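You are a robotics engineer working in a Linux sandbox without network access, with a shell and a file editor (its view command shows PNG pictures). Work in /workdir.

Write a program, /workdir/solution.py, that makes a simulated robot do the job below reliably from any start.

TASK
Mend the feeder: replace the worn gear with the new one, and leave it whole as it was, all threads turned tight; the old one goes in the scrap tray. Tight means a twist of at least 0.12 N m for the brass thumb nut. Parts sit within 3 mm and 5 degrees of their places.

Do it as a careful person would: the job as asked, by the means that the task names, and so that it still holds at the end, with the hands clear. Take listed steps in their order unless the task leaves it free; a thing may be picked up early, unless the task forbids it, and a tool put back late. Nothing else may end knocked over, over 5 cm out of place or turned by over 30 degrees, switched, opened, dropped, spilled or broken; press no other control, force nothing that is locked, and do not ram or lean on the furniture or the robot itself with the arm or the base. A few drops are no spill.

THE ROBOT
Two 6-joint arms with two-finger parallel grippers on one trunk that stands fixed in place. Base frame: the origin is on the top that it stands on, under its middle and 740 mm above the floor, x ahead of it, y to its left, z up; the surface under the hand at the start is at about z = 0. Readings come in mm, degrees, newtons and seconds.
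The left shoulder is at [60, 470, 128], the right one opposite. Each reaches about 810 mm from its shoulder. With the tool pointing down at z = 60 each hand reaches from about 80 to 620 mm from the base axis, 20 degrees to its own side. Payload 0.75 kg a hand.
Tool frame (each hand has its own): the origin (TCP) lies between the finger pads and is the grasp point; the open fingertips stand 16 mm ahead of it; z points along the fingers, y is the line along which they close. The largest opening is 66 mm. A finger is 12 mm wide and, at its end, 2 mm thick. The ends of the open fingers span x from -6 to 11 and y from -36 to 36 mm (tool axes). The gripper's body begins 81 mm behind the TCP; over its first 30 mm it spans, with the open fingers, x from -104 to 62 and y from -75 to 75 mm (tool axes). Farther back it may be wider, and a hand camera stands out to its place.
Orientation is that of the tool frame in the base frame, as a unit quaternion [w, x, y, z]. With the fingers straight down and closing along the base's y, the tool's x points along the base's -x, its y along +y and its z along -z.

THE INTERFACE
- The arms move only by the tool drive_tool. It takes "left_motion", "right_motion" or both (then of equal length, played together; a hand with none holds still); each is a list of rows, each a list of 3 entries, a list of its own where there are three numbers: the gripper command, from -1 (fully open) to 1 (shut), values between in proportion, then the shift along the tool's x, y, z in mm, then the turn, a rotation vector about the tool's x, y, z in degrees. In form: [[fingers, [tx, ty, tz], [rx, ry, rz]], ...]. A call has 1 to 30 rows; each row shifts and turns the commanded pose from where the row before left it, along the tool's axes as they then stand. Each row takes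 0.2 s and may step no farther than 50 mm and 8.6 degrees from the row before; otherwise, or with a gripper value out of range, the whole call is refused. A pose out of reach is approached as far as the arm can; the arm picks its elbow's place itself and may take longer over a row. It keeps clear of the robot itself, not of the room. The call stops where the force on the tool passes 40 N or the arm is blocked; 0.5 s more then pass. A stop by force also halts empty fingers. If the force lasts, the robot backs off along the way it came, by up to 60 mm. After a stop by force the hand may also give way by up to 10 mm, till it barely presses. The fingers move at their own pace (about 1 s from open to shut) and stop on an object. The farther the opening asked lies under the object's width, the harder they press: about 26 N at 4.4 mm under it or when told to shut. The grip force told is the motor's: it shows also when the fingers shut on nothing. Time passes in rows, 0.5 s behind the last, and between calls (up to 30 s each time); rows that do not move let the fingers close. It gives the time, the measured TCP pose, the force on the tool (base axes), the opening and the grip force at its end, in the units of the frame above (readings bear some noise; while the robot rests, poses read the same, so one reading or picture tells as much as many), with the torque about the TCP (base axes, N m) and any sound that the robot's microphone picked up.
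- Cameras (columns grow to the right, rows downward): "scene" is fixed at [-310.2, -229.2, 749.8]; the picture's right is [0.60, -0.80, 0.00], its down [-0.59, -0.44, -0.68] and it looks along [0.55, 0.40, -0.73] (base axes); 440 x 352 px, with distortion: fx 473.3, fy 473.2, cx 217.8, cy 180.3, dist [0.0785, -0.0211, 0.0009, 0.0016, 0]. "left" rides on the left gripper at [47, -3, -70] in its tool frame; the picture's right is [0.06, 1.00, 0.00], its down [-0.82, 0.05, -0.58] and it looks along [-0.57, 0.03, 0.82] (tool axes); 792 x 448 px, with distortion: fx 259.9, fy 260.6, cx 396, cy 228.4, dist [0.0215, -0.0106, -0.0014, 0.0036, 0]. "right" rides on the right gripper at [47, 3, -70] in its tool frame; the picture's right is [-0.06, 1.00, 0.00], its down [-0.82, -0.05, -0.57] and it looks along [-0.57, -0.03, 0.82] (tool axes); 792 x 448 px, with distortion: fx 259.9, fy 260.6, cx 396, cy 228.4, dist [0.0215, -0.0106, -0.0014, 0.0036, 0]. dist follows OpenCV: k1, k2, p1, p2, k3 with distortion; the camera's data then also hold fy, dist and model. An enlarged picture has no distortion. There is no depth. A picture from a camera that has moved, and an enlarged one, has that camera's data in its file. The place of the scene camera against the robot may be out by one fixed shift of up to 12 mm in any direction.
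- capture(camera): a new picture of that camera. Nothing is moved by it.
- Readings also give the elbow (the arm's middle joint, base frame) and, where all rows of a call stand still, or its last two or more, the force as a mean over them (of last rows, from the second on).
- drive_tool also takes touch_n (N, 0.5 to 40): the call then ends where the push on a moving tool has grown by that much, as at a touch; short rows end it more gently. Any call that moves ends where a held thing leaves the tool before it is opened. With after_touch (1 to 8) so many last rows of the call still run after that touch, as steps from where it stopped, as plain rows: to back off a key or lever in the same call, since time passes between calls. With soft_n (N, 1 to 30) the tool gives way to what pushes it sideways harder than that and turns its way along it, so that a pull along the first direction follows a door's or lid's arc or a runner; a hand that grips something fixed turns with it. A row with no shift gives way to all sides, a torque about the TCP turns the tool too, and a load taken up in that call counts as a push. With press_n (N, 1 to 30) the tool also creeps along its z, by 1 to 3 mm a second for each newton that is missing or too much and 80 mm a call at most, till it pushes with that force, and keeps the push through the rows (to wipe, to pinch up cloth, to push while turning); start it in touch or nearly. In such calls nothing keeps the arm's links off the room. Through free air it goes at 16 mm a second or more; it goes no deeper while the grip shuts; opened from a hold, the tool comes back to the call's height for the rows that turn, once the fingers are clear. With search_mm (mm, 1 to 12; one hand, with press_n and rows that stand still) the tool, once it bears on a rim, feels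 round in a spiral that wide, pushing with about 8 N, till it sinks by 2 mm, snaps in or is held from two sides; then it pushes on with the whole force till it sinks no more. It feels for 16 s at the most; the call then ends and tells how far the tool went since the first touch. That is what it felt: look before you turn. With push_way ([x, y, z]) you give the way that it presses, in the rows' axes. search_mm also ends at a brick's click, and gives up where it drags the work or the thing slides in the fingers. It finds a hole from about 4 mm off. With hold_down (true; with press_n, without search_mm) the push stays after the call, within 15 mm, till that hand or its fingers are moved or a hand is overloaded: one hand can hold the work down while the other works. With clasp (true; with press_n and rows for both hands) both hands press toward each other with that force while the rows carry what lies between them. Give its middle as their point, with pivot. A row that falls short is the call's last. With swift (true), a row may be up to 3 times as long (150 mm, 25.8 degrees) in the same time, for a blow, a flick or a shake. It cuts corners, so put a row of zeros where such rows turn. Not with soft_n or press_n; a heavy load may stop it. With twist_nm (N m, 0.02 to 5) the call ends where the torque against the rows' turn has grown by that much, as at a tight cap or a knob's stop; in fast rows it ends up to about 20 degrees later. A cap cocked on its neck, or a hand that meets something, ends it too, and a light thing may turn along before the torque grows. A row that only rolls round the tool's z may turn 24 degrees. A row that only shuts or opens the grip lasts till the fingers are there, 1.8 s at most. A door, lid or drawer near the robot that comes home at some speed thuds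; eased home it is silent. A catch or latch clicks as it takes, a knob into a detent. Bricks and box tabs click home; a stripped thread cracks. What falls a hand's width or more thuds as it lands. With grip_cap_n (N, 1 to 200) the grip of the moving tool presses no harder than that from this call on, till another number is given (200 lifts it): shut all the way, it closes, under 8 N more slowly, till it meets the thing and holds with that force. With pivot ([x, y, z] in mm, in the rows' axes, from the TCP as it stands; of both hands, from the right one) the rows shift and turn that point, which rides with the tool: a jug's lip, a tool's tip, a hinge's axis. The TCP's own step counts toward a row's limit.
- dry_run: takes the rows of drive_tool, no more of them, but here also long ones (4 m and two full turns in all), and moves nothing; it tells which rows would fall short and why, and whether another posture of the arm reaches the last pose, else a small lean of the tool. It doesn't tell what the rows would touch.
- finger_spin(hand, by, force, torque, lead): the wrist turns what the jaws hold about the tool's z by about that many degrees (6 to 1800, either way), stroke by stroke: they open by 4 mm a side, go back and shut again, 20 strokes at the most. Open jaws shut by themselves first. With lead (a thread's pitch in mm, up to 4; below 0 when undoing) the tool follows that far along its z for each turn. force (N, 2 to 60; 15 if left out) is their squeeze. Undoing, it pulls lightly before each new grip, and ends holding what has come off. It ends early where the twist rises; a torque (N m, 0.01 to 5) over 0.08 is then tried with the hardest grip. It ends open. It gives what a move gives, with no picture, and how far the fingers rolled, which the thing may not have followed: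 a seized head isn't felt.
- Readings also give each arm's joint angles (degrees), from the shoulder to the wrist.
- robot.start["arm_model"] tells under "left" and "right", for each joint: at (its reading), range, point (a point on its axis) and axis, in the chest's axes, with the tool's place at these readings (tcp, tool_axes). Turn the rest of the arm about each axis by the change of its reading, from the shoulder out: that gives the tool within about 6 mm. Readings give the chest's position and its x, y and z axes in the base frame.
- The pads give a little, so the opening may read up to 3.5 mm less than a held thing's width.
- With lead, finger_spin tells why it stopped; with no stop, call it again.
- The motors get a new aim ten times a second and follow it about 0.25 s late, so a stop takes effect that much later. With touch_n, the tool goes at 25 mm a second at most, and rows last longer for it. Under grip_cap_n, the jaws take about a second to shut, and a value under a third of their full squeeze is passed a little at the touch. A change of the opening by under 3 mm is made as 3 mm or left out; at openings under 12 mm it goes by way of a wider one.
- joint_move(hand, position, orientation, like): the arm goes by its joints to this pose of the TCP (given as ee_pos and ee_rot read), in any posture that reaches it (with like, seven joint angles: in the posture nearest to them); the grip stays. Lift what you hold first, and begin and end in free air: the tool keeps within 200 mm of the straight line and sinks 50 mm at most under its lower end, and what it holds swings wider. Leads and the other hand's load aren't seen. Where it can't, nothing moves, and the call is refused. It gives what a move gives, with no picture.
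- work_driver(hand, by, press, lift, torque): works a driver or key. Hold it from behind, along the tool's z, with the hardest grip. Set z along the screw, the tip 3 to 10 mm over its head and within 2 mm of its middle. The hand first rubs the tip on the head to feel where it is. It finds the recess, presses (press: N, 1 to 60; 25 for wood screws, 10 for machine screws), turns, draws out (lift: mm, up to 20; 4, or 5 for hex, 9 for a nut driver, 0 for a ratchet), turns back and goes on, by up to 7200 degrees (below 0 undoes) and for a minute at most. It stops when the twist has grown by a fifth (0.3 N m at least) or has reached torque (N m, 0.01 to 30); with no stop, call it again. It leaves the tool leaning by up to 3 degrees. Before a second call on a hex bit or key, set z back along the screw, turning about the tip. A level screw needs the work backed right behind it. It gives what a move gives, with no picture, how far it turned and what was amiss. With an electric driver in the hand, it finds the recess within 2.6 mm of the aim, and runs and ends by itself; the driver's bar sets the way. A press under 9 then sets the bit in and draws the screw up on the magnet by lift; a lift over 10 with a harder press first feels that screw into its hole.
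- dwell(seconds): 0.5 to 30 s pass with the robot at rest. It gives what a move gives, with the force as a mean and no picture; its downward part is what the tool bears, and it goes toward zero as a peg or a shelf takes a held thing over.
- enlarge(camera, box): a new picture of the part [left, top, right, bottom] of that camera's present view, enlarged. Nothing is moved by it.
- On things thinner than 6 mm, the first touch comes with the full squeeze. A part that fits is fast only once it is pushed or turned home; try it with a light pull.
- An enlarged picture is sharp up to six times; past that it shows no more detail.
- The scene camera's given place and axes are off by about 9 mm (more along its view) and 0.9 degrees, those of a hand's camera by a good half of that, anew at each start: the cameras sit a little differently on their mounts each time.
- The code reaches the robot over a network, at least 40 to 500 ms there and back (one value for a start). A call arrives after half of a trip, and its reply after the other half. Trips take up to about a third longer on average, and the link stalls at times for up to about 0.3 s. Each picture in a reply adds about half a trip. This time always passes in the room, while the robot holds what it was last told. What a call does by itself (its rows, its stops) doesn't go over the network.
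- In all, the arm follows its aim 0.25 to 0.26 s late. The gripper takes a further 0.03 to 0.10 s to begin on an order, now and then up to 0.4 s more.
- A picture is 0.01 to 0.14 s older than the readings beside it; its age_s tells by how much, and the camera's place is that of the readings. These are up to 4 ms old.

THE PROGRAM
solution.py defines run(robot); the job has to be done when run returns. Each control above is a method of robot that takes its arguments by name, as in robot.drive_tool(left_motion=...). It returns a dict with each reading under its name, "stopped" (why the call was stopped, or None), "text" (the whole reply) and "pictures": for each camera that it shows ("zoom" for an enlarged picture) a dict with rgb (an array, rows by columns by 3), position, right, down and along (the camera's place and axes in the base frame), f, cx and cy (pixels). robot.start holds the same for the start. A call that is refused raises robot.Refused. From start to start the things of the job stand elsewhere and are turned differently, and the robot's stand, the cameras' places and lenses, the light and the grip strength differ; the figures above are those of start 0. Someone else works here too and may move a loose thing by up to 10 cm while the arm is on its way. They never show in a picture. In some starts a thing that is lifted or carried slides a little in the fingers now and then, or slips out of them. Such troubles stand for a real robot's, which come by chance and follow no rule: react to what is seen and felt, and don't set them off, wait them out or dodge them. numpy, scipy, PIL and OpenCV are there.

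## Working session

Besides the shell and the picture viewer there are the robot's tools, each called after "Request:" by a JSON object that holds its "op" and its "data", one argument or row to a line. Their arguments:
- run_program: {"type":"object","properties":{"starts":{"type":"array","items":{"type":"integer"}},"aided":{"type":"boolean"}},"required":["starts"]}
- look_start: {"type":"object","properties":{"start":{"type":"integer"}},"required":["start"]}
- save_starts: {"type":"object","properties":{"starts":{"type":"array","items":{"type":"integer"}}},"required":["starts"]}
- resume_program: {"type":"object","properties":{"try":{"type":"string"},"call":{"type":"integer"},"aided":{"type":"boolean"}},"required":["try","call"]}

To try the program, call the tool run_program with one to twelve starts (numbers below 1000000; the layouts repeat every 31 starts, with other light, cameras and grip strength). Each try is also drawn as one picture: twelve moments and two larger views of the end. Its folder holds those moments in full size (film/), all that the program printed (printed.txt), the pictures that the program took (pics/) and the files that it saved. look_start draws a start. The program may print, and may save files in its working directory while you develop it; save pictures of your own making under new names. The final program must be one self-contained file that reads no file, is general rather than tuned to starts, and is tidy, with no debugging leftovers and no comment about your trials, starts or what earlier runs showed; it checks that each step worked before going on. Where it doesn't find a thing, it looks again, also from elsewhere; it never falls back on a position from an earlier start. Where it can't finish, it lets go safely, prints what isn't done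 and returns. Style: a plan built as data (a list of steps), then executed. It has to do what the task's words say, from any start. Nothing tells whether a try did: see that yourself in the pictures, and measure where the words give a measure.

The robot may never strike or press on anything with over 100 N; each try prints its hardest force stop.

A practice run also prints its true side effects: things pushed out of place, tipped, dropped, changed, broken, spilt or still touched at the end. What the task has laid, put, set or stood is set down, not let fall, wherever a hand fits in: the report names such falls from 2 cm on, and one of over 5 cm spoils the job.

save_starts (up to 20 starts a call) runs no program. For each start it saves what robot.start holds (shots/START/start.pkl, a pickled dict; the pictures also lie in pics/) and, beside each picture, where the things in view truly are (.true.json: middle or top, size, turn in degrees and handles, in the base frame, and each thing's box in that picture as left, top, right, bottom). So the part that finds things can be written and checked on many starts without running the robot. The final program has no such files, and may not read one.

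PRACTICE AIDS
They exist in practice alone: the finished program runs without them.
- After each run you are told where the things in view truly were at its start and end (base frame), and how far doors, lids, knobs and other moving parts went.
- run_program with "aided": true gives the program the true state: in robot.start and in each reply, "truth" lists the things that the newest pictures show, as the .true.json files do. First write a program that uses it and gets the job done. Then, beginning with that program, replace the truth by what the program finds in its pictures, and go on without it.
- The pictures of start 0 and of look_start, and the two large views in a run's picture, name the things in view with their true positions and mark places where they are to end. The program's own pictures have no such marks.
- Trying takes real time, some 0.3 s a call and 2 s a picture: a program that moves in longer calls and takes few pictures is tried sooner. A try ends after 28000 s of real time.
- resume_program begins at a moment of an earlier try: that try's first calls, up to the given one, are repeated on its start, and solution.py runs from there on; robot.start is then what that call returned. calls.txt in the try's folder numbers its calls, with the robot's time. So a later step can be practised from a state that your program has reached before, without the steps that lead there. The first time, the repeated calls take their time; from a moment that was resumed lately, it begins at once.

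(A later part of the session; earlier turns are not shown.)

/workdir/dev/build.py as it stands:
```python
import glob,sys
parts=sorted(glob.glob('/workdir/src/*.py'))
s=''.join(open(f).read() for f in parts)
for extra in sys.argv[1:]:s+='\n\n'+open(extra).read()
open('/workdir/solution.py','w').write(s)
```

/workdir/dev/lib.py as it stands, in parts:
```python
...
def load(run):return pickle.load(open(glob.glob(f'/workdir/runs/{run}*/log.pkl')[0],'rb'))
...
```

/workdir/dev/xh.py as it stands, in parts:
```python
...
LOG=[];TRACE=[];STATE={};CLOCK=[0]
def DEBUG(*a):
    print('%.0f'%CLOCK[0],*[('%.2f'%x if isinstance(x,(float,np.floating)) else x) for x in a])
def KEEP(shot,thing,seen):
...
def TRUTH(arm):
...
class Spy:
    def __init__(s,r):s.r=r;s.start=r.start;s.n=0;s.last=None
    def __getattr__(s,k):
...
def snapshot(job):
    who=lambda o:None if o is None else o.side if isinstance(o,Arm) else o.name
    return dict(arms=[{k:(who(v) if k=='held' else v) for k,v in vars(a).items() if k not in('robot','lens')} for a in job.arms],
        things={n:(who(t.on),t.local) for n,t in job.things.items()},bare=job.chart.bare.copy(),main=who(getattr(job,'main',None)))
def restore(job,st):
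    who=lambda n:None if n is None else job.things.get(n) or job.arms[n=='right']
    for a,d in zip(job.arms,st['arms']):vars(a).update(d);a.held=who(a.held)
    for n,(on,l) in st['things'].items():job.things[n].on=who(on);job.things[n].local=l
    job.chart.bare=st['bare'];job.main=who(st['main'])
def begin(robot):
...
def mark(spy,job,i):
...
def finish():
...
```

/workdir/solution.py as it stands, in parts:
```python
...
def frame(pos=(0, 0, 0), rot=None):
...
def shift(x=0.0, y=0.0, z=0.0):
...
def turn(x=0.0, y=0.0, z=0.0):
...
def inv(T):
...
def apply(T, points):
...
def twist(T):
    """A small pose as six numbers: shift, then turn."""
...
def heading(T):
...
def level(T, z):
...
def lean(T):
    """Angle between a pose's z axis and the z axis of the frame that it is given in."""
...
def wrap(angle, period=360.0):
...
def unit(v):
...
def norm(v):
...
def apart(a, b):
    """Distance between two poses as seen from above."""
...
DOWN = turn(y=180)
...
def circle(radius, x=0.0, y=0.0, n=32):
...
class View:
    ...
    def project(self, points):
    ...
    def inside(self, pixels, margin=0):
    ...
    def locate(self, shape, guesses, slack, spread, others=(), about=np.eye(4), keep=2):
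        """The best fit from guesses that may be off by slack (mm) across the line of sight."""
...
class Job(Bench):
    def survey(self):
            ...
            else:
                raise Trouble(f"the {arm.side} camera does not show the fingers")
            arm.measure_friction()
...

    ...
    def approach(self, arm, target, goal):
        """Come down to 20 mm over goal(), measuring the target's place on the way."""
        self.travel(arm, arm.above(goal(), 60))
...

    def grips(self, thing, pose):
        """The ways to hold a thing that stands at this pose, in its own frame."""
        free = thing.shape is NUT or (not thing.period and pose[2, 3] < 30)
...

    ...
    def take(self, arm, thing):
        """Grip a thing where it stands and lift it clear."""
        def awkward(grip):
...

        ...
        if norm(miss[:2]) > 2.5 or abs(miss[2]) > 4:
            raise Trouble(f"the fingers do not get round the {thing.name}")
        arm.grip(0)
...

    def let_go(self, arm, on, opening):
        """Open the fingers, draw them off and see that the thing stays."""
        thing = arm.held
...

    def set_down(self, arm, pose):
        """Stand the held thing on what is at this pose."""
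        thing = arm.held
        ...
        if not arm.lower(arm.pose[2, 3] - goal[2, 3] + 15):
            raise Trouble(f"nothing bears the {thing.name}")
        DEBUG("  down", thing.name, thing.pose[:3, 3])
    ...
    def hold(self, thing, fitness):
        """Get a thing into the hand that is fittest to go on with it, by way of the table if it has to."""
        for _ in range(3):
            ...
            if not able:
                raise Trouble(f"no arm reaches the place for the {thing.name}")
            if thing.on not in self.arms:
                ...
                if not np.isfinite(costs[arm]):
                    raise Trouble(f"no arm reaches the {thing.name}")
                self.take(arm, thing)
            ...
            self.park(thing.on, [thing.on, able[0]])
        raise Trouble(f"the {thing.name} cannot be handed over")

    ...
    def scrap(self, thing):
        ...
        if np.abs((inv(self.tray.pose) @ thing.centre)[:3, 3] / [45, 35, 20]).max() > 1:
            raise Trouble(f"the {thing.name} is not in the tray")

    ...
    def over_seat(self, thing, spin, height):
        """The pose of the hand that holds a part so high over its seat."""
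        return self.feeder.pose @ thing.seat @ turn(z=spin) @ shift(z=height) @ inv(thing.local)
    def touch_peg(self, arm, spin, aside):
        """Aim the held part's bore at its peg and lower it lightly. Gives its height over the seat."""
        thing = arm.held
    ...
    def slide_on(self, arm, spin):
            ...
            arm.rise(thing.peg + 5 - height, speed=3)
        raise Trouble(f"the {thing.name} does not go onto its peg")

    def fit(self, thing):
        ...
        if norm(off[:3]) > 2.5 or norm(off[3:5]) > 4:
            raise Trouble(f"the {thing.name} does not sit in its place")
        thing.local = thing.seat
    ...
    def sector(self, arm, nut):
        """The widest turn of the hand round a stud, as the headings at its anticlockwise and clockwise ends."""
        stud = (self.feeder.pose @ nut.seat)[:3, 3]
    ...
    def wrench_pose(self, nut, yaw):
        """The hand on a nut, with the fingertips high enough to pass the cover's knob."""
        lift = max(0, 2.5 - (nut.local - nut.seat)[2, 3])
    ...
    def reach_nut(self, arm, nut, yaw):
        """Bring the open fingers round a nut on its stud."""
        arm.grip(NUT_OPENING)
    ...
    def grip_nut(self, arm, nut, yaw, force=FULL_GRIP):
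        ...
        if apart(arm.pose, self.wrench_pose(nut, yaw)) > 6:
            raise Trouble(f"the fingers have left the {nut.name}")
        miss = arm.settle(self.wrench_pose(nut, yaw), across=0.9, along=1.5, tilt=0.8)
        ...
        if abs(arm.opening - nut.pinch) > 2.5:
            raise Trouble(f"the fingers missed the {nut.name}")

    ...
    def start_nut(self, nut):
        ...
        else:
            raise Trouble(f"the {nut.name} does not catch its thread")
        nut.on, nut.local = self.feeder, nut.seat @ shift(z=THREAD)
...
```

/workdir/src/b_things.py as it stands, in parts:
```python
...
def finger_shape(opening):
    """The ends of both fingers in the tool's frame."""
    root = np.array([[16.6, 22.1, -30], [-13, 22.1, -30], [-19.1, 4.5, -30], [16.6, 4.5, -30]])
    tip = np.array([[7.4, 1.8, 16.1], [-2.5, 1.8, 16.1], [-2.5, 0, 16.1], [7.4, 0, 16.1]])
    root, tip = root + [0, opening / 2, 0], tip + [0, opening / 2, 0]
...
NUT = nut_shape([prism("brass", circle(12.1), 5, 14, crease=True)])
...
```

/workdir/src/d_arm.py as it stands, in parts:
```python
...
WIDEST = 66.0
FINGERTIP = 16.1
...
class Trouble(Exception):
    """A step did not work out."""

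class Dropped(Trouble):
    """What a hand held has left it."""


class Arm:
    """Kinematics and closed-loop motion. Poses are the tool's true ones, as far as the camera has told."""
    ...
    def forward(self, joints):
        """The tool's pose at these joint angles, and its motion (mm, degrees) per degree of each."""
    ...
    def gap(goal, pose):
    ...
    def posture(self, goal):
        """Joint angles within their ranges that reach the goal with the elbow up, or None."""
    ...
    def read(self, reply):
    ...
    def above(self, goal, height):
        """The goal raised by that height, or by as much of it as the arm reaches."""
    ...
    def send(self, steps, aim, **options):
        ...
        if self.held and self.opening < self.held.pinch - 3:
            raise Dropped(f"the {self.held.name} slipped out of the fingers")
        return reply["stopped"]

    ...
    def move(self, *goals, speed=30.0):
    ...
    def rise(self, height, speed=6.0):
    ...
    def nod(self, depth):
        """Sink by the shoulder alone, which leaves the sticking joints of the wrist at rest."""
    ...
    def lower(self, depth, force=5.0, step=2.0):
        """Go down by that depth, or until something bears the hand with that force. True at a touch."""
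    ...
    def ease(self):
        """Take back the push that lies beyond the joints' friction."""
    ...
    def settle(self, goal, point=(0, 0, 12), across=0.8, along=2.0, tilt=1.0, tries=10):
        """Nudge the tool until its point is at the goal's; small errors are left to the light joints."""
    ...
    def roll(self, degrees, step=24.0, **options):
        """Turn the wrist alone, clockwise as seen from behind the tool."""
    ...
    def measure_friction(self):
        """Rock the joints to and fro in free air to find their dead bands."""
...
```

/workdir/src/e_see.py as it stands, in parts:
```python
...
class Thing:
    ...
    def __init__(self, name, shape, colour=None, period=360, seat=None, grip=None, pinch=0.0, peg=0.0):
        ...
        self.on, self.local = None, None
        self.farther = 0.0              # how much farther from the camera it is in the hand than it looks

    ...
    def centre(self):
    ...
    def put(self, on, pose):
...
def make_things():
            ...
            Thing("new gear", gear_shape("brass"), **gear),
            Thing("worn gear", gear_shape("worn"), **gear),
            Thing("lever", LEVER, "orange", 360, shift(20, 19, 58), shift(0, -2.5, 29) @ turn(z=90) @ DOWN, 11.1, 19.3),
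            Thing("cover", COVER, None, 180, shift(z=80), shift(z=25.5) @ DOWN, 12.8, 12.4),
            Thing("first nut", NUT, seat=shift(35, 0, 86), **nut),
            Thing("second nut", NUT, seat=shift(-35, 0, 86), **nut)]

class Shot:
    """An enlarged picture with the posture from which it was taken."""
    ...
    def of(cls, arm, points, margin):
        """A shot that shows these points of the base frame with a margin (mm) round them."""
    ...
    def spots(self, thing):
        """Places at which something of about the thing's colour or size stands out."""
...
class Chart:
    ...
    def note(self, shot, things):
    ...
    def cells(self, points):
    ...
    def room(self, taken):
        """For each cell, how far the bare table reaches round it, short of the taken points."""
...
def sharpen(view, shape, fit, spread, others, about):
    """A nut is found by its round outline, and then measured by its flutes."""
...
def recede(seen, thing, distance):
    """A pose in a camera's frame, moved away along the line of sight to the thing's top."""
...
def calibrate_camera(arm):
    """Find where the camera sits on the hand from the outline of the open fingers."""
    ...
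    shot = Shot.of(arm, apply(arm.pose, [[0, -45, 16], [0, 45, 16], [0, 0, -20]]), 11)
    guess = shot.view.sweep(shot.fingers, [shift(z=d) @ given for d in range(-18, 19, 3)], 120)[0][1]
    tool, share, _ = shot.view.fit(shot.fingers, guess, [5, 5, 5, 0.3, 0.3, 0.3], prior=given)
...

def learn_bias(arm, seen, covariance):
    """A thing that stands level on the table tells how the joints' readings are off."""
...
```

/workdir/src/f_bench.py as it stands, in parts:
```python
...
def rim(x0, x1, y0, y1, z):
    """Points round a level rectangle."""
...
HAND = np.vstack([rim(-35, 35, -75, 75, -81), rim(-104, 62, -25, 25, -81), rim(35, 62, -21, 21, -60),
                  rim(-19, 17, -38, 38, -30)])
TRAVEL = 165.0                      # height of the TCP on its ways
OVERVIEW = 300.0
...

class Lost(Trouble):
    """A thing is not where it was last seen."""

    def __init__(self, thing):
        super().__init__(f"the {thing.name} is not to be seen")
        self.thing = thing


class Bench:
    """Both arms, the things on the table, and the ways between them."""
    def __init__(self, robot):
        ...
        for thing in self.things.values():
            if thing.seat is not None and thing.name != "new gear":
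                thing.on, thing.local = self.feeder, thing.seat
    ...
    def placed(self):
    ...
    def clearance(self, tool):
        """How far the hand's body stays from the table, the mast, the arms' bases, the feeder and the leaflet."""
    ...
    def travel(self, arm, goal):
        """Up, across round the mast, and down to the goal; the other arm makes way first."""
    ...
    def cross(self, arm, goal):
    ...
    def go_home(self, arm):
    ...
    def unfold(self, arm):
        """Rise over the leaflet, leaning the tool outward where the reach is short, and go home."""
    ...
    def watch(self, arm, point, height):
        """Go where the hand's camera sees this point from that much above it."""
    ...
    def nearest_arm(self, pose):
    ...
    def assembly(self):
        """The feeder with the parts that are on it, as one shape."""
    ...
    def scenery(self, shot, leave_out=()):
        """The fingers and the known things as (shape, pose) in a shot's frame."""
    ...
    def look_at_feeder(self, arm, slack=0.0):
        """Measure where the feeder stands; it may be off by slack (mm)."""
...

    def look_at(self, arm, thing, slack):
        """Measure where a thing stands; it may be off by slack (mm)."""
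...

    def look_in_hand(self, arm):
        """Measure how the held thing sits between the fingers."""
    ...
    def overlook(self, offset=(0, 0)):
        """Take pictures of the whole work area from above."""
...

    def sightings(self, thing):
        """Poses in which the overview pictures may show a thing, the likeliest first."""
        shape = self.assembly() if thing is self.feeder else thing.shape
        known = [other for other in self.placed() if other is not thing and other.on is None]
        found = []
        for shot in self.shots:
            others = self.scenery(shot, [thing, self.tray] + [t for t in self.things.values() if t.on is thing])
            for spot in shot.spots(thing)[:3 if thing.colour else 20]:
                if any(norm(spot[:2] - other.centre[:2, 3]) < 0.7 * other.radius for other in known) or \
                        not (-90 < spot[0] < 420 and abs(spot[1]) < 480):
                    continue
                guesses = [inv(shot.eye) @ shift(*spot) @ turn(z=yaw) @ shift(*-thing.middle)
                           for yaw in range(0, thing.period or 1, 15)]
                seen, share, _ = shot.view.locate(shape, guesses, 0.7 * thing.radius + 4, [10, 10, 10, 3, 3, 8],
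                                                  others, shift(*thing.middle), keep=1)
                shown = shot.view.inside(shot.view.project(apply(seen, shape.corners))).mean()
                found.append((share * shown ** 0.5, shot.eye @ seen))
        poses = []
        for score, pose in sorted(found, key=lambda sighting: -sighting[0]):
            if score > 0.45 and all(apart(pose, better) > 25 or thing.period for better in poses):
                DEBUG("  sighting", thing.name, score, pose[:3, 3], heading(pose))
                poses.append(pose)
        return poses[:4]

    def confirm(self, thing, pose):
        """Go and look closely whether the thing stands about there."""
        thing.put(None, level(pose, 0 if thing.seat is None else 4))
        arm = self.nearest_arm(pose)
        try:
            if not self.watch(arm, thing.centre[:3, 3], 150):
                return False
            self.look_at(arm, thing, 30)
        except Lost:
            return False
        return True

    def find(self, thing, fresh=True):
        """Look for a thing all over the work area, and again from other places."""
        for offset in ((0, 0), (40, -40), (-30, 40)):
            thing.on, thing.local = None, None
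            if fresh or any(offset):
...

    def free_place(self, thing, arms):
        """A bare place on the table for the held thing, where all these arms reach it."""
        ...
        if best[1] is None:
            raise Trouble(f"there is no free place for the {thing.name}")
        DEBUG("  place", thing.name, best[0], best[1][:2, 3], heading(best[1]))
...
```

```bash
cd /workdir; cp -r src tmp/src_ctx4a; python3 - <<'E'
p='src/b_things.py';s=open(p).read()
s=s.replace('''    root = np.array([[16.6, 22.1, -30], [-13, 22.1, -30], [-19.1, 4.5, -30], [16.6, 4.5, -30]])
    tip = np.array([[7.4, 1.8, 16.1], [-2.5, 1.8, 16.1], [-2.5, 0, 16.1], [7.4, 0, 16.1]])''','''    root = np.array([[17.25, 22.1, -30], [-12.35, 22.1, -30], [-18.45, 4.5, -30], [17.25, 4.5, -30]])
    tip = np.array([[8.05, 1.8, 16.1], [-1.85, 1.8, 16.1], [-1.85, 0, 16.1], [8.05, 0, 16.1]])''')
open(p,'w').write(s)

p='src/e_see.py';s=open(p).read()
old=s[s.index("    guess = shot.view.sweep(shot.fingers"):s.index("def learn_bias")]
new='''    guesses = shot.view.sweep(shot.fingers, [shift(z=d) @ given for d in range(-21, 22, 3)], 150)[:5]
    tool, share, _ = max((shot.view.fit(shot.fingers, guess, [8, 8, 8, 0.3, 0.3, 0.3], prior=given)
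                          for _, guess in guesses), key=lambda fit: fit[1])
    DEBUG("calib", share, twist(inv(tool) @ given), KEEP(shot, None, None))
    if share > 0.6:
        arm.camera = inv(tool)
    return share > 0.85


'''
s=s.replace(old,new)
open(p,'w').write(s)

p='src/d_arm.py';s=open(p).read()
s=s.replace('''class Dropped(Trouble):
    """What a hand held has left it."""
''','''class Lost(Trouble):
    """A thing is not where it was thought to be."""

    def __init__(self, thing, how="is not to be seen"):
        super().__init__(f"the {thing.name} {how}")
        self.thing = thing
''')
s=s.replace('''            raise Dropped(f"the {self.held.name} slipped out of the fingers")
''','''            thing, self.held = self.held, None
            thing.put(None, thing.pose)
            raise Lost(thing, "slipped out of the fingers")
''')
open(p,'w').write(s)

p='src/f_bench.py';s=open(p).read()
old=s[s.index("class Lost(Trouble)"):s.index("class Bench:")]
s=s.replace(old,'')
old=s[s.index("    def look_at(self"):s.index("    def look_in_hand(self")]
new='''    def look_at(self, arm, thing, slack, shot=None):
        """Measure where a thing stands; it may be off by slack (mm)."""
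        if thing is self.feeder:
            return self.look_at_feeder(arm, slack)
        shot = shot or Shot.of(arm, apply(thing.pose, thing.shape.corners), slack + 3)
        angles = np.linspace(-0.5, 0.5, 5) * slack if thing.period else [0]
        guesses = [inv(arm.eye) @ thing.pose @ turn(z=angle) for angle in angles]
        terms = [5, 5, 5, 1, 1, 5], self.scenery(shot, [thing, self.tray]), shift(*thing.middle)
        seen, share, _ = sharpen(shot.view, thing.shape, shot.view.locate(thing.shape, guesses, slack, *terms), *terms)
        DEBUG("  " + thing.name, slack, share, twist(inv(thing.pose) @ arm.eye @ seen), "at", (arm.eye @ seen)[:3, 3], KEEP(shot, thing, seen))
        if share < (0.6 if slack > 10 else 0.4):
            raise Lost(thing)
        if not thing.period:
            seen = seen @ turn(z=-heading(inv(guesses[0]) @ seen))
        thing.put(thing.on, arm.eye @ seen)
        return shot

'''
s=s.replace(old,new)
old=s[s.index("    def sightings(self"):s.index("    def free_place(self")]
new='''    def sightings(self, thing):
        """Poses in which the overview pictures may show a thing, the likeliest first."""
        shape = self.assembly() if thing is self.feeder else thing.shape
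        known = [other for other in self.placed() if other not in (thing, self.tray)]
        found = []
        for shot in self.shots:
            others = self.scenery(shot, [thing, self.tray] + [t for t in self.things.values() if t.on is thing])
            eye = shot.eye[:3, 3]
            for spot in shot.spots(thing)[:3 if thing.colour else 20]:
                hidden = any(norm(np.cross(other.centre[:3, 3] - eye, unit(spot - eye))) < min(other.radius + 6, 30)
                             for other in known)
                if (hidden and thing.seat is not None) or not (-90 < spot[0] < 420 and abs(spot[1]) < 480):
                    continue
                guesses = [inv(shot.eye) @ shift(*spot) @ turn(z=yaw) @ shift(*-thing.middle)
                           for yaw in range(0, thing.period or 1, 15)]
                seen, share, _ = shot.view.locate(shape, guesses, 0.7 * thing.radius + 4, [10, 10, 10, 3, 3, 8],
                                                  others, shift(*thing.middle), keep=1)
                shown = shot.view.inside(shot.view.project(apply(seen, shape.corners))).mean()
                found.append((share * shown ** 0.5, shot.eye @ seen))
        poses = []
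        for score, pose in sorted(found, key=lambda sighting: -sighting[0]):
            if score > 0.55 and all(apart(pose, better) > 25 or thing.period for better in poses):
                DEBUG("  sighting", thing.name, score, pose[:3, 3], heading(pose))
                poses.append(pose)
        return poses[:4]

    def confirm(self, thing, pose):
        """Go and look closely whether the thing stands about there."""
        thing.put(None, level(pose, 0 if thing.seat is None else 4))
        arm = self.nearest_arm(pose)
        try:
            if not self.watch(arm, thing.centre[:3, 3], 150):
                return False
            self.look_at(arm, thing, 30)
        except Lost:
            return False
        return True

    def on_its_peg(self, thing):
        """Go and look whether a part that was last known over its peg is on it."""
        if thing.seat is None or thing.local is None or apart(thing.pose, self.feeder.pose @ thing.seat) > 12:
            return False
        arm, seat = self.nearest_arm(thing.pose), self.feeder.pose @ thing.seat
        thing.on, thing.local = None, None
        if not self.watch(arm, seat[:3, 3], 90):
            return False
        self.look_at_feeder(arm, 25)
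        thing.on, thing.local = self.feeder, thing.seat
        try:
            self.look_at(arm, thing, 12)
        except Lost:
            return False
        return apart(thing.local, thing.seat) < 4

    def find(self, thing, fresh=True):
        """Look for a thing all over the work area, and again from other places."""
        if self.on_its_peg(thing):
            return
        for offset in ((0, 0), (40, -40), (-30, 40)):
            thing.on, thing.local = None, None
            if fresh or any(offset):
                self.overlook(offset)
            if any(self.confirm(thing, pose) for pose in self.sightings(thing)):
                return self.redraw_chart(self.shots)
        thing.local = None
        raise Trouble(f"the {thing.name} cannot be found")

    def redraw_chart(self, shots):
        for shot in shots:
            self.chart.note(shot, self.scenery(shot))

'''
s=s.replace(old,new)
open(p,'w').write(s)
E
cat > src/g_job.py <<'E'


# ---------------------------------------------------------------- the steps of the job

THREAD = 5.5                        # turns, and mm, from a nut's seat to the end of its thread
NUT_OPENING = 29.5
TIGHT = 0.12 + 0.08                 # N m as read: the twist asked for and the wrist's own friction
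FIRM = 0.28                         # N m as read: where the tightening stops
ASIDES = [(0, 0)] * 3 + [(0.8, 0), (-0.8, 0), (0, 0), (0, 0.7), (0, -0.7), (1.5, 0), (-1.5, 0)]


class Job(Bench):

    def calibrate(self):
        """Learn where each camera sits on its hand and how much the joints stick."""
        for arm in self.arms:
            self.unfold(arm)
        for arm in self.arms:
            for yaw in (0, -60, 60, 120):
                self.travel(arm, shift(150, 170 * arm.sign, OVERVIEW) @ turn(z=yaw * arm.sign) @ DOWN)
                if calibrate_camera(arm):
                    break
            else:
                raise Trouble(f"the {arm.side} camera does not show the fingers")
            arm.measure_friction()

    def survey(self):
        """Find the feeder, the tray, the new gear and the bare parts of the table."""
        self.find(self.feeder)
        for arm in self.arms:
            if self.watch(arm, self.feeder.centre[:3, 3], 130):
                self.look_at_feeder(arm, 25)
        self.find(self.tray, fresh=False)
        self.find(self.things["new gear"], fresh=False)

    # ---- taking up and setting down

    def approach(self, arm, target, goal):
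        """Come down to 20 mm over goal(), measuring the target's place on the way."""
        self.travel(arm, arm.above(goal(), 60))
        self.look_at(arm, target, 25)
        arm.move(arm.above(goal(), 24), speed=12)
        arm.settle(arm.above(goal(), 20), across=1.5, along=4, tries=3)
        self.look_at(arm, target, 0 if target is self.feeder else 6)

    def grips(self, thing, pose):
        """The ways to hold a thing that stands at this pose, in its own frame."""
        free = thing.shape is NUT or (not thing.period and pose[2, 3] < 30)
        pads = shift(x=0 if thing.shape is NUT else -2.7)
        return [thing.grip @ turn(z=spin) @ pads for spin in range(0, 360, 30 if free else 180)]

    def reach(self, arm, thing, pose):
        return min(self.cost(arm, pose @ grip) for grip in self.grips(thing, pose))

    def take(self, arm, thing):
        """Grip a thing where it stands and lift it clear."""
        def awkward(grip):
            later = self.cost(arm, self.feeder.pose @ thing.seat @ grip) if thing.period == 360 else 0
            failed = sum(abs(wrap(heading(thing.pose @ grip) - yaw, 180)) < 40 for yaw in thing.failed_grips)
            return self.cost(arm, thing.pose @ grip) + min(later, 300) + 40 * failed

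        seated = thing.on is self.feeder
        grip = min(self.grips(thing, thing.pose), key=awkward)
        goal = lambda: (thing.pose if seated else level(thing.pose, thing.pose[2, 3])) @ grip
        arm.grip(thing.pinch + (12 if seated else 16))
        self.approach(arm, thing.on or thing, goal)
        thing.failed_grips.append(heading(goal()))
        arm.settle(shift(z=17) @ goal(), across=1.2, along=4, tries=4)
        arm.move(goal(), speed=4)
        miss = arm.settle(goal(), across=1.0, along=1.5)
        DEBUG("  take", thing.name, miss, arm.push)
        if norm(miss[:2]) > 2.5 or abs(miss[2]) > 4:
            raise Trouble(f"the fingers do not get round the {thing.name}")
        arm.grip(0)
        if abs(arm.opening - thing.pinch) > 2.5:
            raise Lost(thing, "is not between the fingers")
        self.note_held(arm, thing, goal(), grip)
        arm.rise(thing.peg + 8 if seated else 12, speed=3)
        self.lift_off(arm)

    def note_held(self, arm, thing, goal, grip):
        """Reckon how a thing sits in fingers that were meant to shut at the goal."""
        if not thing.period:
            grip = thing.grip @ shift(*(grip[:3, :3].T @ (grip - thing.grip)[:3, 3]))
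        x, _, z = (inv(arm.pose) @ goal)[:3, 3]
        thing.on, thing.local, arm.held = arm, shift(x, 0, z) @ inv(grip), thing
        thing.farther, thing.failed_grips = 0.0, []

    def lift_off(self, arm):
        arm.move(arm.above(arm.pose, 20), speed=8)
        if not self.look_in_hand(arm):
            raise Trouble(f"the {arm.held.name} does not sit well in the fingers")

    def let_go(self, arm, on, opening):
        """Open the fingers, draw them off and see that the thing stays."""
        thing = arm.held
        arm.ease()
        thing.put(on, thing.pose)
        arm.grip(opening)
        arm.rise(22, speed=5)
        if on:
            self.look_at_feeder(arm)
        self.look_at(arm, thing, 5)

    def set_down(self, arm, pose):
        """Stand the held thing on what is at this pose."""
        thing = arm.held
        self.look_in_hand(arm)
        goal = pose @ inv(thing.local)
        arm.move(shift(z=14) @ goal, speed=10)
        arm.settle(shift(z=8) @ goal, across=3, along=4, tries=2)
        if not arm.lower(arm.pose[2, 3] - goal[2, 3] + 15):
            raise Trouble(f"nothing bears the {thing.name}")
        DEBUG("  down", thing.name, thing.pose[:3, 3])
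        self.let_go(arm, None, thing.pinch + 16)

    def park(self, arm, arms):
        """Stand the held thing on a bare part of the table, after a fresh look at it."""
        thing, pose = arm.held, None
        for _ in range(4):
            pose = self.free_place(thing, arms)
            self.travel(arm, arm.above(pose @ inv(thing.local), 70))
            shot = Shot.of(arm, apply(pose, thing.shape.corners), 30)
            self.redraw_chart([shot])
            DEBUG("  room", self.room_for(thing, pose[None])[0], KEEP(shot, None, None))
            if self.room_for(thing, pose[None])[0] > 0:
                return self.set_down(arm, pose)
        raise Trouble(f"there is no free place for the {thing.name}")

    def hold(self, thing, fitness):
        """Get a thing into the hand that is fittest to go on with it, by way of the table if it has to."""
        for _ in range(3):
            able = [arm for arm in self.arms if np.isfinite(fitness(arm))]
            if not able:
                raise Trouble(f"no arm reaches the place for the {thing.name}")
            if thing.on is self.feeder and thing.shape is NUT:
                self.unscrew(thing)
            elif thing.on not in self.arms:
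                costs = {arm: self.reach(arm, thing, thing.pose) + min(fitness(arm), 1000) for arm in self.arms}
                arm = min(costs, key=lambda arm: costs[arm] + 0.2 * norm(thing.pose[:2, 3] - arm.shoulder[:2]))
                if not np.isfinite(costs[arm]):
                    raise Trouble(f"no arm reaches the {thing.name}")
                self.take(arm, thing)
            if thing.on in able:
                return thing.on
            self.park(thing.on, [thing.on, able[0]])
        raise Trouble(f"the {thing.name} cannot be handed over")

    def seat_fitness(self, thing):
        return lambda arm: self.reach(arm, thing, self.feeder.pose @ thing.seat)

    def set_aside(self, thing):
        if thing.on is not None:
            arm = self.hold(thing, self.seat_fitness(thing))
            self.park(arm, [arm])

    def in_tray(self, thing):
        return thing.on is None and np.abs((inv(self.tray.pose) @ thing.centre)[:3, 3] / [48, 38, 22]).max() < 1

    def scrap(self, thing):
        floor = lambda: level(self.tray.pose, 4)
        if not self.in_tray(thing):
            arm = self.hold(thing, lambda arm: self.reach(arm, thing, floor()))
            spin = min(range(0, 360, 30), key=lambda spin: self.cost(arm, floor() @ turn(z=spin) @ inv(thing.local)))
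            self.travel(arm, arm.above(floor() @ turn(z=spin) @ inv(thing.local), 130))
            self.look_at(arm, self.tray, 25)
            arm.move(shift(z=45) @ floor() @ turn(z=spin) @ inv(thing.local), speed=20)
            self.set_down(arm, floor() @ turn(z=spin))
            self.look_at(arm, self.tray, 5)
        if not self.in_tray(thing):
            raise Trouble(f"the {thing.name} is not in the tray")

    # ---- putting parts on their pegs

    def offset(self, thing, spin=0):
        """How far a part is from its seat."""
        return twist(inv(self.feeder.pose @ thing.seat @ turn(z=spin)) @ thing.pose)

    def over_seat(self, thing, spin, height):
        """The pose of the hand that holds a part so high over its seat."""
        return self.feeder.pose @ thing.seat @ turn(z=spin) @ shift(z=height) @ inv(thing.local)

    def touch_peg(self, arm, spin, aside):
        """Aim the held part's bore at its peg and lower it lightly. Gives its height over the seat."""
        thing = arm.held
        self.look_in_hand(arm)
        bore = thing.local[:3, 3]
        goal = lambda: self.over_seat(thing, spin, thing.peg + 3) @ shift(*aside)
        arm.move(shift(z=1.5) @ goal(), speed=4)
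        for _ in range(3):
            arm.settle(goal(), bore, across=0.45, along=1.5, tilt=0.8, tries=6)
            self.look_at_feeder(arm)
            miss = arm.gap(goal() @ shift(*bore), arm.pose @ shift(*bore))
            DEBUG("  aim", aside, miss)
            if norm(miss[:2]) < 0.6 and miss[2] > -2.5:
                break
        if not arm.lower(self.offset(thing)[2] - thing.peg + 4, force=4, step=1.5):
            arm.lower(max(12, thing.peg + 2), force=6)
        self.look_at_feeder(arm)
        self.look_in_hand(arm)
        DEBUG("  landed", self.offset(thing, spin), arm.push, TRUTH(arm))
        return self.offset(thing)[2]

    def rests_on_peg(self, arm):
        """The peg's height tells the held part's distance from the camera better than its size does."""
        thing = arm.held
        seen = inv(arm.eye) @ thing.pose
        slope = (arm.eye @ recede(seen, thing, 1) - thing.pose)[2, 3]
        farther = np.clip(thing.farther + (thing.peg - self.offset(thing)[2]) / slope, -4, 4)
        thing.put(arm, arm.eye @ recede(seen, thing, farther - thing.farther))
        thing.farther = farther
        DEBUG("  felt", farther, self.offset(thing))

    def fit(self, thing):
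        """Slide a part down its peg and leave it on its seat."""
        if thing.on is not self.feeder or not self.sits_home(thing):
            arm = self.hold(thing, self.seat_fitness(thing))
            spin = min(range(0, 360, thing.period or 180),
                       key=lambda spin: self.cost(arm, self.over_seat(thing, spin, 0)))
            self.approach(arm, self.feeder, lambda: self.over_seat(thing, spin, thing.peg))
            for aside in ASIDES:
                height = self.touch_peg(arm, spin, aside)
                if height < 3 and norm(self.offset(thing)[:2]) < 3:
                    break
                if height > thing.peg - 3.5:
                    self.rests_on_peg(arm)
                arm.rise(thing.peg + 5 - height, speed=3)
            else:
                raise Trouble(f"the {thing.name} does not go onto its peg")
            self.let_go(arm, self.feeder, thing.pinch + 12)
            if not self.sits_home(thing):
                raise Trouble(f"the {thing.name} does not sit in its place")
        thing.local = thing.seat

    def sits_home(self, thing):
        off = inv(thing.seat) @ thing.local
        DEBUG("  seated", twist(off))
        askew = abs(wrap(heading(off), thing.period)) if thing.period else 0
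        return norm(off[:3, 3]) < (2.2 if thing.period else 3) and lean(off) < 4 and askew < 4

    # ---- the nuts

    def sector(self, arm, nut):
        """The widest turn of the hand round a stud, as the headings at its anticlockwise and clockwise ends."""
        stud = (self.feeder.pose @ nut.seat)[:3, 3]
        natural = np.degrees(np.arctan2(*(stud - arm.shoulder)[1::-1]))
        best = run = []
        for yaw in natural + np.arange(-150, 151, 10):
            tool = shift(*stud) @ turn(z=yaw) @ nut.grip
            x, y, _ = apply(tool, HAND).T
            run = run + [yaw] if np.hypot(x, y).min() > min(40, norm(stud[:2]) - 82) else []
            best = max(best, run, key=len)
        return best[-1], best[0]

    def set_height(self, nut, height):
        nut.on, nut.local = self.feeder, nut.seat @ shift(z=np.clip(height, 0, THREAD))

    def gauge(self, arm, nut):
        """See where the feeder stands and how high a nut is on its stud."""
        reckoned = nut.local
        self.look_at(arm, nut, 5, self.look_at_feeder(arm))
        off, nut.local = self.offset(nut), reckoned
        DEBUG("  nut at", off, "reckoned", self.offset(nut)[2], TRUTH(arm))
        if norm(off[:2]) > 3:
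            raise Lost(nut, "is not on its stud")
        if abs(off[2] - self.offset(nut)[2]) > 1.2:
            self.set_height(nut, off[2])
        return off[2]

    def wrench_pose(self, nut, yaw):
        """The hand on a nut, with the fingertips high enough to pass the cover's knob."""
        return shift(*nut.pose[:3, 3]) @ shift(z=max(0, 2.5 - self.offset(nut)[2])) @ turn(z=yaw) @ nut.grip

    def reach_nut(self, arm, nut, yaw):
        """Bring the open fingers round a nut on its stud."""
        arm.grip(NUT_OPENING)
        self.approach(arm, self.feeder, lambda: self.wrench_pose(nut, yaw))
        arm.settle(shift(z=15) @ self.wrench_pose(nut, yaw), across=1.2, along=4, tries=4)
        arm.move(self.wrench_pose(nut, yaw), speed=4)

    def grip_nut(self, arm, nut, yaw):
        self.gauge(arm, nut)
        if apart(arm.pose, self.wrench_pose(nut, yaw)) > 6:
            raise Trouble(f"the fingers have left the {nut.name}")
        miss = arm.settle(self.wrench_pose(nut, yaw), across=0.7, along=1.5, tilt=0.9, tries=7)
        arm.grip(0)
        DEBUG("  grip", miss, arm.opening)
        if abs(arm.opening - nut.pinch) > 2.5:
            raise Trouble(f"the fingers missed the {nut.name}")

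    def turn_back(self, arm, yaw):
        """Let go of a nut and roll the wrist back to this heading for the next stroke."""
        arm.grip(NUT_OPENING)
        for _ in range(4):
            if (inv(self.feeder.pose) @ arm.pose)[2, 3] - FINGERTIP < 94:
                arm.rise(2)
        arm.roll(arm.sign * (arm.joints[5] + arm.bias[5] - arm.posture(frame(arm.pose[:3, 3], (turn(z=yaw) @ DOWN)[:3, :3]))[5]))

    def caught(self, arm):
        """Pull lightly at the held nut to learn whether the thread holds it."""
        nut, height = arm.held, arm.pose[2, 3]
        for _ in range(9):
            arm.nod(-1.5)
            DEBUG("    pull", arm.pose[2, 3] - height, arm.push)
            if arm.pose[2, 3] > height + 3.5 or arm.push < -9:
                break
        self.look_at_feeder(arm)
        self.look_in_hand(arm)
        DEBUG("  pulled", self.offset(nut), arm.push, TRUTH(arm))
        if self.offset(nut)[2] > nut.peg + 0.7:
            return False
        arm.nod(2)
        return True

    def unscrew(self, nut):
        """Turn a nut off its stud and lift it clear."""
        if nut.on is not self.feeder:
            return
        arm = self.nearest_arm(nut.pose)
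        last, first = self.sector(arm, nut)
        self.reach_nut(arm, nut, first)
        for _ in range(int((THREAD + 3) * 360 / (last - first))):
            self.grip_nut(arm, nut, first)
            arm.roll(first - last)
            height = self.offset(nut)[2] + (last - first) / 360
            self.set_height(nut, height)
            if height > THREAD + 0.15:
                self.note_held(arm, nut, self.wrench_pose(nut, last), nut.grip)
                if not self.caught(arm):
                    arm.rise(8, speed=4)
                    return self.lift_off(arm)
                self.set_height(nut, THREAD)
            self.turn_back(arm, first)
        raise Trouble(f"the {nut.name} does not come off")

    def start_nut(self, nut):
        """Set a nut on its stud and turn it until the thread holds it."""
        arm = self.hold(nut, self.seat_fitness(nut))
        first, last = self.sector(arm, nut)
        spin = first - heading(self.feeder.pose)
        self.approach(arm, self.feeder, lambda: self.over_seat(nut, spin, nut.peg))
        for aside in ASIDES:
            self.touch_peg(arm, spin, aside)
            if norm(self.offset(nut)[:2]) > 1.3:
                self.rests_on_peg(arm)
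                arm.rise(5, speed=3)
                continue
            arm.roll(first - last, 12)
            if self.caught(arm):
                self.set_height(nut, THREAD - (first - last) / 360)
                return self.turn_back(arm, first)
            arm.rise(3, speed=3)
            arm.roll(last - first)
        raise Trouble(f"the {nut.name} does not catch its thread")

    def wrench(self, arm):
        """Turn on in small steps. Gives the greatest twist that was read."""
        greatest = 0.0
        for _ in range(14):
            arm.roll(2)
            DEBUG("    tight", arm.joints[5], arm.torque)
            greatest = max(greatest, -arm.torque)
            if greatest > FIRM:
                break
        return greatest

    def screw_down(self, nut):
        """Run a nut down its stud and turn it tight."""
        if nut.on is not self.feeder:
            self.start_nut(nut)
        arm = min(self.arms, key=lambda arm: apart(arm.pose, nut.pose))
        if apart(arm.pose, nut.pose) > 5 or arm.pose[2, 3] > nut.pose[2, 3] + 30:
            arm = self.nearest_arm(nut.pose)
            self.reach_nut(arm, nut, self.sector(arm, nut)[0])
        first, last = self.sector(arm, nut)
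        sweep = first - last - 30
        for _ in range(int((THREAD + 3) * 360 / sweep)):
            self.grip_nut(arm, nut, first)
            height, before = self.offset(nut)[2], arm.joints[5]
            stopped = arm.roll(sweep, 24 if height > sweep / 360 + 0.6 else 8, twist_nm=0.08)
            tight = stopped and self.wrench(arm) > TIGHT
            self.set_height(nut, height - abs(arm.joints[5] - before) / 360)
            DEBUG("  stroke", abs(arm.joints[5] - before), arm.torque, arm.push, self.offset(nut)[2])
            if tight:
                arm.grip(NUT_OPENING)
                arm.rise(16, speed=5)
                if self.gauge(arm, nut) > 1.5:
                    raise Trouble(f"the {nut.name} sticks before it is down")
                return self.set_height(nut, 0)
            self.turn_back(arm, first)
        self.unscrew(nut)
        raise Trouble(f"the {nut.name} does not get tight")

    # ---- carrying out the plan

    def withdraw(self):
        for arm in self.arms:
            self.go_home(arm)

    def back_off(self, arm):
        """Get a hand out of whatever it is in. It keeps what it holds, but for a nut on its stud."""
        thing = arm.held
        if thing and thing.shape is NUT and self.found and norm(self.offset(thing)[:2]) < 2 and \
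                self.offset(thing)[2] < thing.peg:
            self.set_height(thing, THREAD)
            arm.held = None
        if arm.held is None:
            arm.grip(min(WIDEST, arm.opening + 8) if arm.asked == 0 else arm.asked)
        if arm.pose[2, 3] < TRAVEL - 10:
            arm.move(arm.above(arm.pose, 25), speed=4)

    def carry_out(self, action, *names):
        """Do one step, looking for what gets lost and trying again. Gives the last trouble if it fails."""
        trouble, lost = None, []
        for _ in range(5):
            try:
                for arm in self.arms if trouble else ():
                    self.back_off(arm)
                while lost:
                    self.find(lost[-1])
                    lost.pop()
                return action(self, *(self.things[name] for name in names))
            except Trouble as error:
                print(f"Trouble: {error}.")
                trouble = error
                if isinstance(error, Lost) and error.thing not in lost:
                    lost.append(error.thing)
        return trouble

    def give_up(self):
        """Set down what the hands hold and draw them clear, as far as that can be done."""
        for arm in self.arms:
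            for action in (self.back_off, lambda arm: arm.held and self.park(arm, [arm]), self.go_home):
                try:
                    action(arm)
                except Trouble as error:
                    print(f"Trouble: {error}.")


PLAN = [
    (Job.calibrate,),
    (Job.survey,),
    (Job.unscrew, "first nut"),
    (Job.set_aside, "first nut"),
    (Job.unscrew, "second nut"),
    (Job.set_aside, "second nut"),
    (Job.set_aside, "cover"),
    (Job.set_aside, "lever"),
    (Job.scrap, "worn gear"),
    (Job.fit, "new gear"),
    (Job.fit, "lever"),
    (Job.fit, "cover"),
    (Job.start_nut, "first nut"),
    (Job.screw_down, "first nut"),
    (Job.start_nut, "second nut"),
    (Job.screw_down, "second nut"),
    (Job.withdraw,),
]


def run(robot):
    job = Job(robot)
    for index, step in enumerate(PLAN):
        if job.carry_out(*step):
            job.give_up()
            print("Not done:", "; ".join(" ".join([action.__name__, *names]) for action, *names in PLAN[index:]))
            return
    print("The feeder is mended.")
E
python3 - <<'E'
p='/workdir/src/e_see.py';s=open(p).read()
s=s.replace('''        self.farther = 0.0 ''','''        self.failed_grips = []          # headings at which the hand has missed it
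        self.farther = 0.0 ''')
open(p,'w').write(s)
p='/workdir/src/f_bench.py';s=open(p).read()
old=s[s.index("    def free_place(self"):]
new='''    def room_for(self, thing, poses):
        """For each pose on the table, how far the bare top reaches round the held thing and the open fingers."""
        taken = [apply(other.pose, np.vstack([other.shape.points[::7], other.middle + np.c_[circle(24), np.zeros(32)]]))
                 for other in self.placed() if other.on is None]
        footprint = np.vstack([thing.shape.points[::7], apply(inv(thing.local), rim(-9, 9, -24, 24, 0))])
        points = footprint @ poses[:, :3, :3].transpose(0, 2, 1) + poses[:, None, :3, 3]
        return self.chart.room(np.vstack(taken))[self.chart.cells(points)].min(1)

    def free_place(self, thing, arms):
        """A bare place on the table for the held thing, where all these arms reach it."""
        grid = [point for point in self.chart.points[::3, ::3].reshape(-1, 3)
                if all(190 < norm(point[:2] - arm.shoulder[:2]) < 545 for arm in arms)]
        poses = np.array([frame(point, spin[:3, :3]) for spin in (turn(z=yaw) for yaw in range(0, 360, 30)) for point in grid])
        gaps = self.room_for(thing, poses)
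        poses, gaps = poses[gaps > 5], gaps[gaps > 5]
        awkward = 2 * (20 - gaps).clip(0) + 0.04 * np.linalg.norm(poses[:, :3, 3] - self.feeder.pose[:3, 3], axis=1)
        least, best = np.inf, None
        for index in np.argsort(awkward):
            tool = poses[index] @ inv(thing.local)
            if awkward[index] < least and self.clearance(tool) > 5:
                cost = awkward[index] + self.cost(thing.on, tool)
                least, best = (cost, poses[index]) if cost < least else (least, best)
        if best is None:
            raise Trouble(f"there is no free place for the {thing.name}")
        DEBUG("  place", thing.name, least, best[:2, 3], heading(best))
        return best
'''
s=s.replace(old,new)
open(p,'w').write(s)
p='/workdir/dev/xh.py';s=open(p).read()
s=s.replace("things={n:(who(t.on),t.local) for n,t in job.things.items()},bare=job.chart.bare.copy(),main=who(getattr(job,'main',None)))","things={n:(who(t.on),t.local) for n,t in job.things.items()},bare=job.chart.bare.copy())")
s=s.replace(";job.main=who(st['main'])","")
s=s.replace("def __init__(s,r):s.r=r;s.start=r.start;s.n=0;s.last=None","def __init__(s,r):s.r=r;s.start=r.start;s.n=0;s.last=None;s.Refused=r.Refused")
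s=s.replace('''def DEBUG(*a):
    print(''','''OUT=open('debug.txt','w')
def DEBUG(*a):
    print(''').replace("else x) for x in a])","else x) for x in a],file=OUT,flush=True)")
open(p,'w').write(s)
E
cat > dev/x5.py <<'E'
_print=print
def print(*a,**k):
    if 'file' not in k:DEBUG('!!',*a);_print('%.0f'%CLOCK[0],*a)
    else:_print(*a,**k)
def run(robot):
  spy,job,first=begin(robot)
  try:
    for i,step in list(enumerate(PLAN))[first:]:
        mark(spy,job,i)
        if job.carry_out(*step):
            job.give_up();print('Not done from',i,step[0].__name__,step[1:]);return
    print('mended')
  except Exception:
    print(traceback.format_exc()[-700:])
  finally:finish()
E
python3 dev/build.py dev/xh.py dev/x5.py; python3 -c "import ast;ast.parse(open('solution.py').read())"; grep -n "def roll" -A10 src/d_arm.py; grep -n "tight" runs/025_start7/printed.txt | head -3
```

```text
238:    def roll(self, degrees, step=24.0, **options):
239-        """Turn the wrist alone, clockwise as seen from behind the tool."""
240-        count = int(np.ceil(abs(degrees) / step))
241-        for rows in np.array_split(np.full(count, degrees / count), (count + 29) // 30):
242-            aim = self.aim - [0, 0, 0, 0, 0, self.sign * rows.sum()]
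243-            stopped = self.send([[0, 0, 0, 0, 0, angle] for angle in rows], aim, **options)
244-            if stopped:
245-                return stopped
246-        return None
247-
248-    def grip(self, opening, force=FULL_GRIP):
69:760     tight 115.14 -2.18 -0.12
70:761     tight 116.26 -3.07 -0.25
71:762     tight 117.96 -3.36 -0.32
```

```bash
cd /workdir; cat > dev/an24.py <<'E'
from lib import *
import re
class R:pass
run=sys.argv[1];t0,t1=float(sys.argv[2]),float(sys.argv[3])
r=R();r.start=pickle.load(open(f'/workdir/runs/{run}/state.pkl','rb'))['start']
A={s[0]:Arm(r,s) for s in('left','right')}
for l in open(f'/workdir/runs/{run}/trace.txt'):
    w=l.split();t=float(w[1][1:])
    if not t0<=t<=t1:continue
    g=lambda k:np.array(eval(re.search(' '+k+r'(\[.*?\])',l).group(1)))
    a=A[w[2]];q=g('q');J=a.forward(q)[1];tau=J[:3].T@g('F')*0.0573+J[3:].T@g('T')
    print(t,w[2],re.search(r'\[.*?\]',l).group(0)[:20],'z',g('p')[2],'Fz',g('F')[2],'Fsh %.1f'%(tau[1]/(J[2,1]*0.0573)),'tau',tau)
E
cd dev; python3 an24.py 025_start7 633 651; echo;  python3 an24.py 025_start7 799 818; echo; python3 an24.py 024_start7 504 512
```

```text
633.7 l [0.7, 2.1, -0.0, -0. z 119.8 Fz -1.0 Fsh -0.6 tau [0.06 0.26 1.48 0.03 0.83 0.01]
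634.7 l [-0.0, 0.1, 3.2, -0. z 118.5 Fz -0.3 Fsh 0.1 tau [-0.04 -0.02  1.54 -0.1   1.04 -0.01]
635.4 l [-0.0, 0.0, 1.5, -0. z 118.2 Fz 2.1 Fsh 1.9 tau [ 0.06 -0.87  0.32 -0.06  0.72 -0.01]
636.2 l [-0.0, 0.0, 1.5, -0. z 116.4 Fz 4.6 Fsh 4.6 tau [-0.08 -2.1  -0.09 -0.12  0.93  0.  ]
637.0 l [-0.0, 0.0, 2.0, -0. z 116.4 Fz 5.9 Fsh 5.7 tau [-0.33 -2.63  0.12 -0.04  1.38 -0.01]
637.8 l [-0.0, 0.0, 1.5, -0. z 116.3 Fz 5.4 Fsh 5.7 tau [-0.31 -2.59  1.46 -0.28  2.2  -0.01]
638.5 l [-0.0, 0.0, 1.5, -0. z 116.3 Fz 7.6 Fsh 8.0 tau [-0.22 -3.67  1.01 -0.03  2.34 -0.01]
643.5 l [0.0, 0.0, 0.0, 0.0, z 115.7 Fz 6.8 Fsh 7.6 tau [ 0.14 -3.47 -1.37 -0.1   0.37  0.03]
644.6 l [0.1, 0.1, -10.5, -1 z 115.6 Fz 2.7 Fsh 2.6 tau [-0.38 -1.2  -3.67 -0.12 -2.11  0.06]
645.4 l [0.0, 0.0, -1.5, -0. z 115.6 Fz -2.5 Fsh -2.5 tau [ 0.33  1.15 -1.54  0.16 -1.67  0.02]
646.1 l [0.0, 0.0, -1.5, -0. z 115.6 Fz -4.8 Fsh -4.7 tau [ 0.28  2.16 -0.69  0.17 -1.56  0.05]
646.9 l [0.0, 0.0, -1.5, -0. z 115.6 Fz -3.4 Fsh -3.5 tau [ 0.16  1.62 -2.54 -0.16 -2.59  0.01]
647.8 l [0.0, 0.0, -1.5, -0. z 115.6 Fz 0.6 Fsh 0.4 tau [ 0.11 -0.21 -4.   -0.02 -2.8   0.02]
648.5 l [0.0, 0.0, -1.5, -0. z 115.6 Fz -5.3 Fsh -4.9 tau [ 0.42  2.25 -2.65  0.26 -3.13  0.03]
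649.3 l [0.0, 0.0, -1.5, -0. z 115.6 Fz -7.4 Fsh -6.7 tau [-0.09  3.06 -1.38  0.06 -2.7   0.  ]
650.1 l [0.0, 0.0, -1.5, -0. z 115.6 Fz -5.9 Fsh -5.8 tau [ 0.16  2.66 -3.25 -0.09 -3.68 -0.02]

799.4 r [1.0, 0.9, 19.1, -0. z 114.8 Fz 2.8 Fsh 2.2 tau [-0.13 -0.97 -0.95 -0.01 -0.01  0.04]
800.4 r [-0.0, -0.0, 1.5, -0 z 113.2 Fz 3.7 Fsh 3.1 tau [-0.21 -1.37 -1.   -0.01  0.13  0.01]
801.2 r [-0.0, -0.0, 1.5, -0 z 110.1 Fz 2.9 Fsh 2.9 tau [ 0.09 -1.29 -0.34  0.06  0.35  0.04]
802.0 r [-0.0, -0.1, 3.2, -0 z 110.1 Fz 3.7 Fsh 4.1 tau [-0.05 -1.8   1.18 -0.04  1.52 -0.01]
802.7 r [-0.0, -0.0, 1.5, -0 z 110.1 Fz 6.4 Fsh 6.8 tau [ 0.41 -3.01 -0.31  0.14  1.03  0.02]
803.5 r [-0.0, -0.0, 1.5, -0 z 110.1 Fz 10.9 Fsh 10.6 tau [-0.02 -4.66 -1.62 -0.04  1.14  0.04]
810.2 r [0.0, 0.0, 0.0, 0.0, z 108.5 Fz 6.0 Fsh 6.6 tau [ 0.23 -2.88 -0.38  0.15  0.87 -0.03]
811.3 r [-0.2, 0.2, -10.2, - z 108.4 Fz 1.6 Fsh 1.5 tau [ 0.3  -0.68 -2.36  0.03 -1.3   0.  ]
812.1 r [-0.0, 0.0, -1.5, -0 z 108.5 Fz -5.2 Fsh -4.9 tau [ 0.31  2.17  1.11  0.01 -0.32 -0.04]
812.9 r [-0.0, 0.0, -1.5, -0 z 108.4 Fz 0.8 Fsh 0.6 tau [ 0.23 -0.25 -3.64  0.17 -2.32  0.02]
813.6 r [-0.0, 0.0, -1.5, -0 z 108.4 Fz -3.1 Fsh -3.4 tau [-0.15  1.51 -0.85 -0.   -1.16  0.01]
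814.4 r [-0.0, 0.0, -1.5, -0 z 108.4 Fz -8.5 Fsh -8.1 tau [-0.09  3.55  0.91  0.05 -1.15  0.02]
815.2 r [-0.0, 0.0, -1.5, -0 z 108.4 Fz -2.5 Fsh -2.6 tau [ 0.1   1.16 -2.89 -0.03 -2.47  0.02]
816.1 r [-0.0, 0.0, -1.5, -0 z 108.4 Fz -9.0 Fsh -9.2 tau [ 0.46  4.03 -0.47  0.08 -2.12 -0.01]
816.8 r [-0.0, 0.0, -1.5, -0 z 108.4 Fz -9.5 Fsh -8.9 tau [ 0.17  3.92  0.21 -0.03 -1.84  0.01]

504.9 r [0.2, -0.2, 5.1, 0.6 z 92.8 Fz 1.6 Fsh 0.9 tau [-0.01 -0.41  0.76 -0.12  0.93 -0.04]
505.7 r [0.1, -0.0, 1.5, 0.2 z 90.2 Fz 0.4 Fsh 0.2 tau [-0.42 -0.07  1.46 -0.1   1.08  0.  ]
506.6 r [0.1, -0.1, 2.6, 0.3 z 88.4 Fz 0.3 Fsh -0.1 tau [-0.04  0.05  2.57  0.03  1.81  0.01]
507.4 r [0.1, -0.1, 2.8, 0.3 z 87.0 Fz 2.1 Fsh 1.4 tau [-0.65 -0.65  0.04 -0.19  0.54  0.05]
508.2 r [0.1, -0.0, 1.5, 0.2 z 83.5 Fz -1.7 Fsh -1.8 tau [-0.2   0.83  2.54  0.02  1.32  0.02]
508.9 r [0.6, -1.0, 6.5, 0.5 z 80.2 Fz 4.3 Fsh 4.1 tau [-0.1  -1.87 -1.67 -0.   -0.21  0.04]
509.7 r [-0.1, 0.3, 3.4, -0. z 76.3 Fz 6.1 Fsh 5.8 tau [-0.3  -2.69 -2.04 -0.15 -0.11  0.02]
510.5 r [0.0, 0.2, 3.9, 0.1, z 76.2 Fz 14.1 Fsh 13.9 tau [-0.39 -6.42 -4.49 -0.12 -0.19  0.01]
511.8 r [0.1, -0.3, -3.4, 0. z 76.1 Fz 7.9 Fsh 8.4 tau [-0.18 -3.9  -3.49 -0.1  -0.82 -0.  ]
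```

```bash
cd /workdir; cat > dev/x9.py <<'E'
def run(robot):
    z=[-1,[0,0,0],[0,0,0]]
    r=robot.drive_tool(right_motion=[[-1,[0,0,20],[0,0,0]],z,z,z]);print(r['text']);print(list(r))
    for n in (1,2,4):
        a=[robot.drive_tool(right_motion=[[-1,[0,0,.01],[0,0,0]]]+[z]*(n if n>1 else 0)) for _ in range(8)]
        for k in a[0]:
            if 'right' in k and ('force' in k or 'torque' in k) and 'grip' not in k:print(n,k,np.std([x[k] for x in a],0),np.mean([x[k] for x in a],0))
    a=[robot.dwell(seconds=1) for _ in range(8)];print(np.std([x['right_force'] for x in a],0))
E
python3 dev/build.py dev/xh.py dev/x9.py
```

```text
(no output)
```

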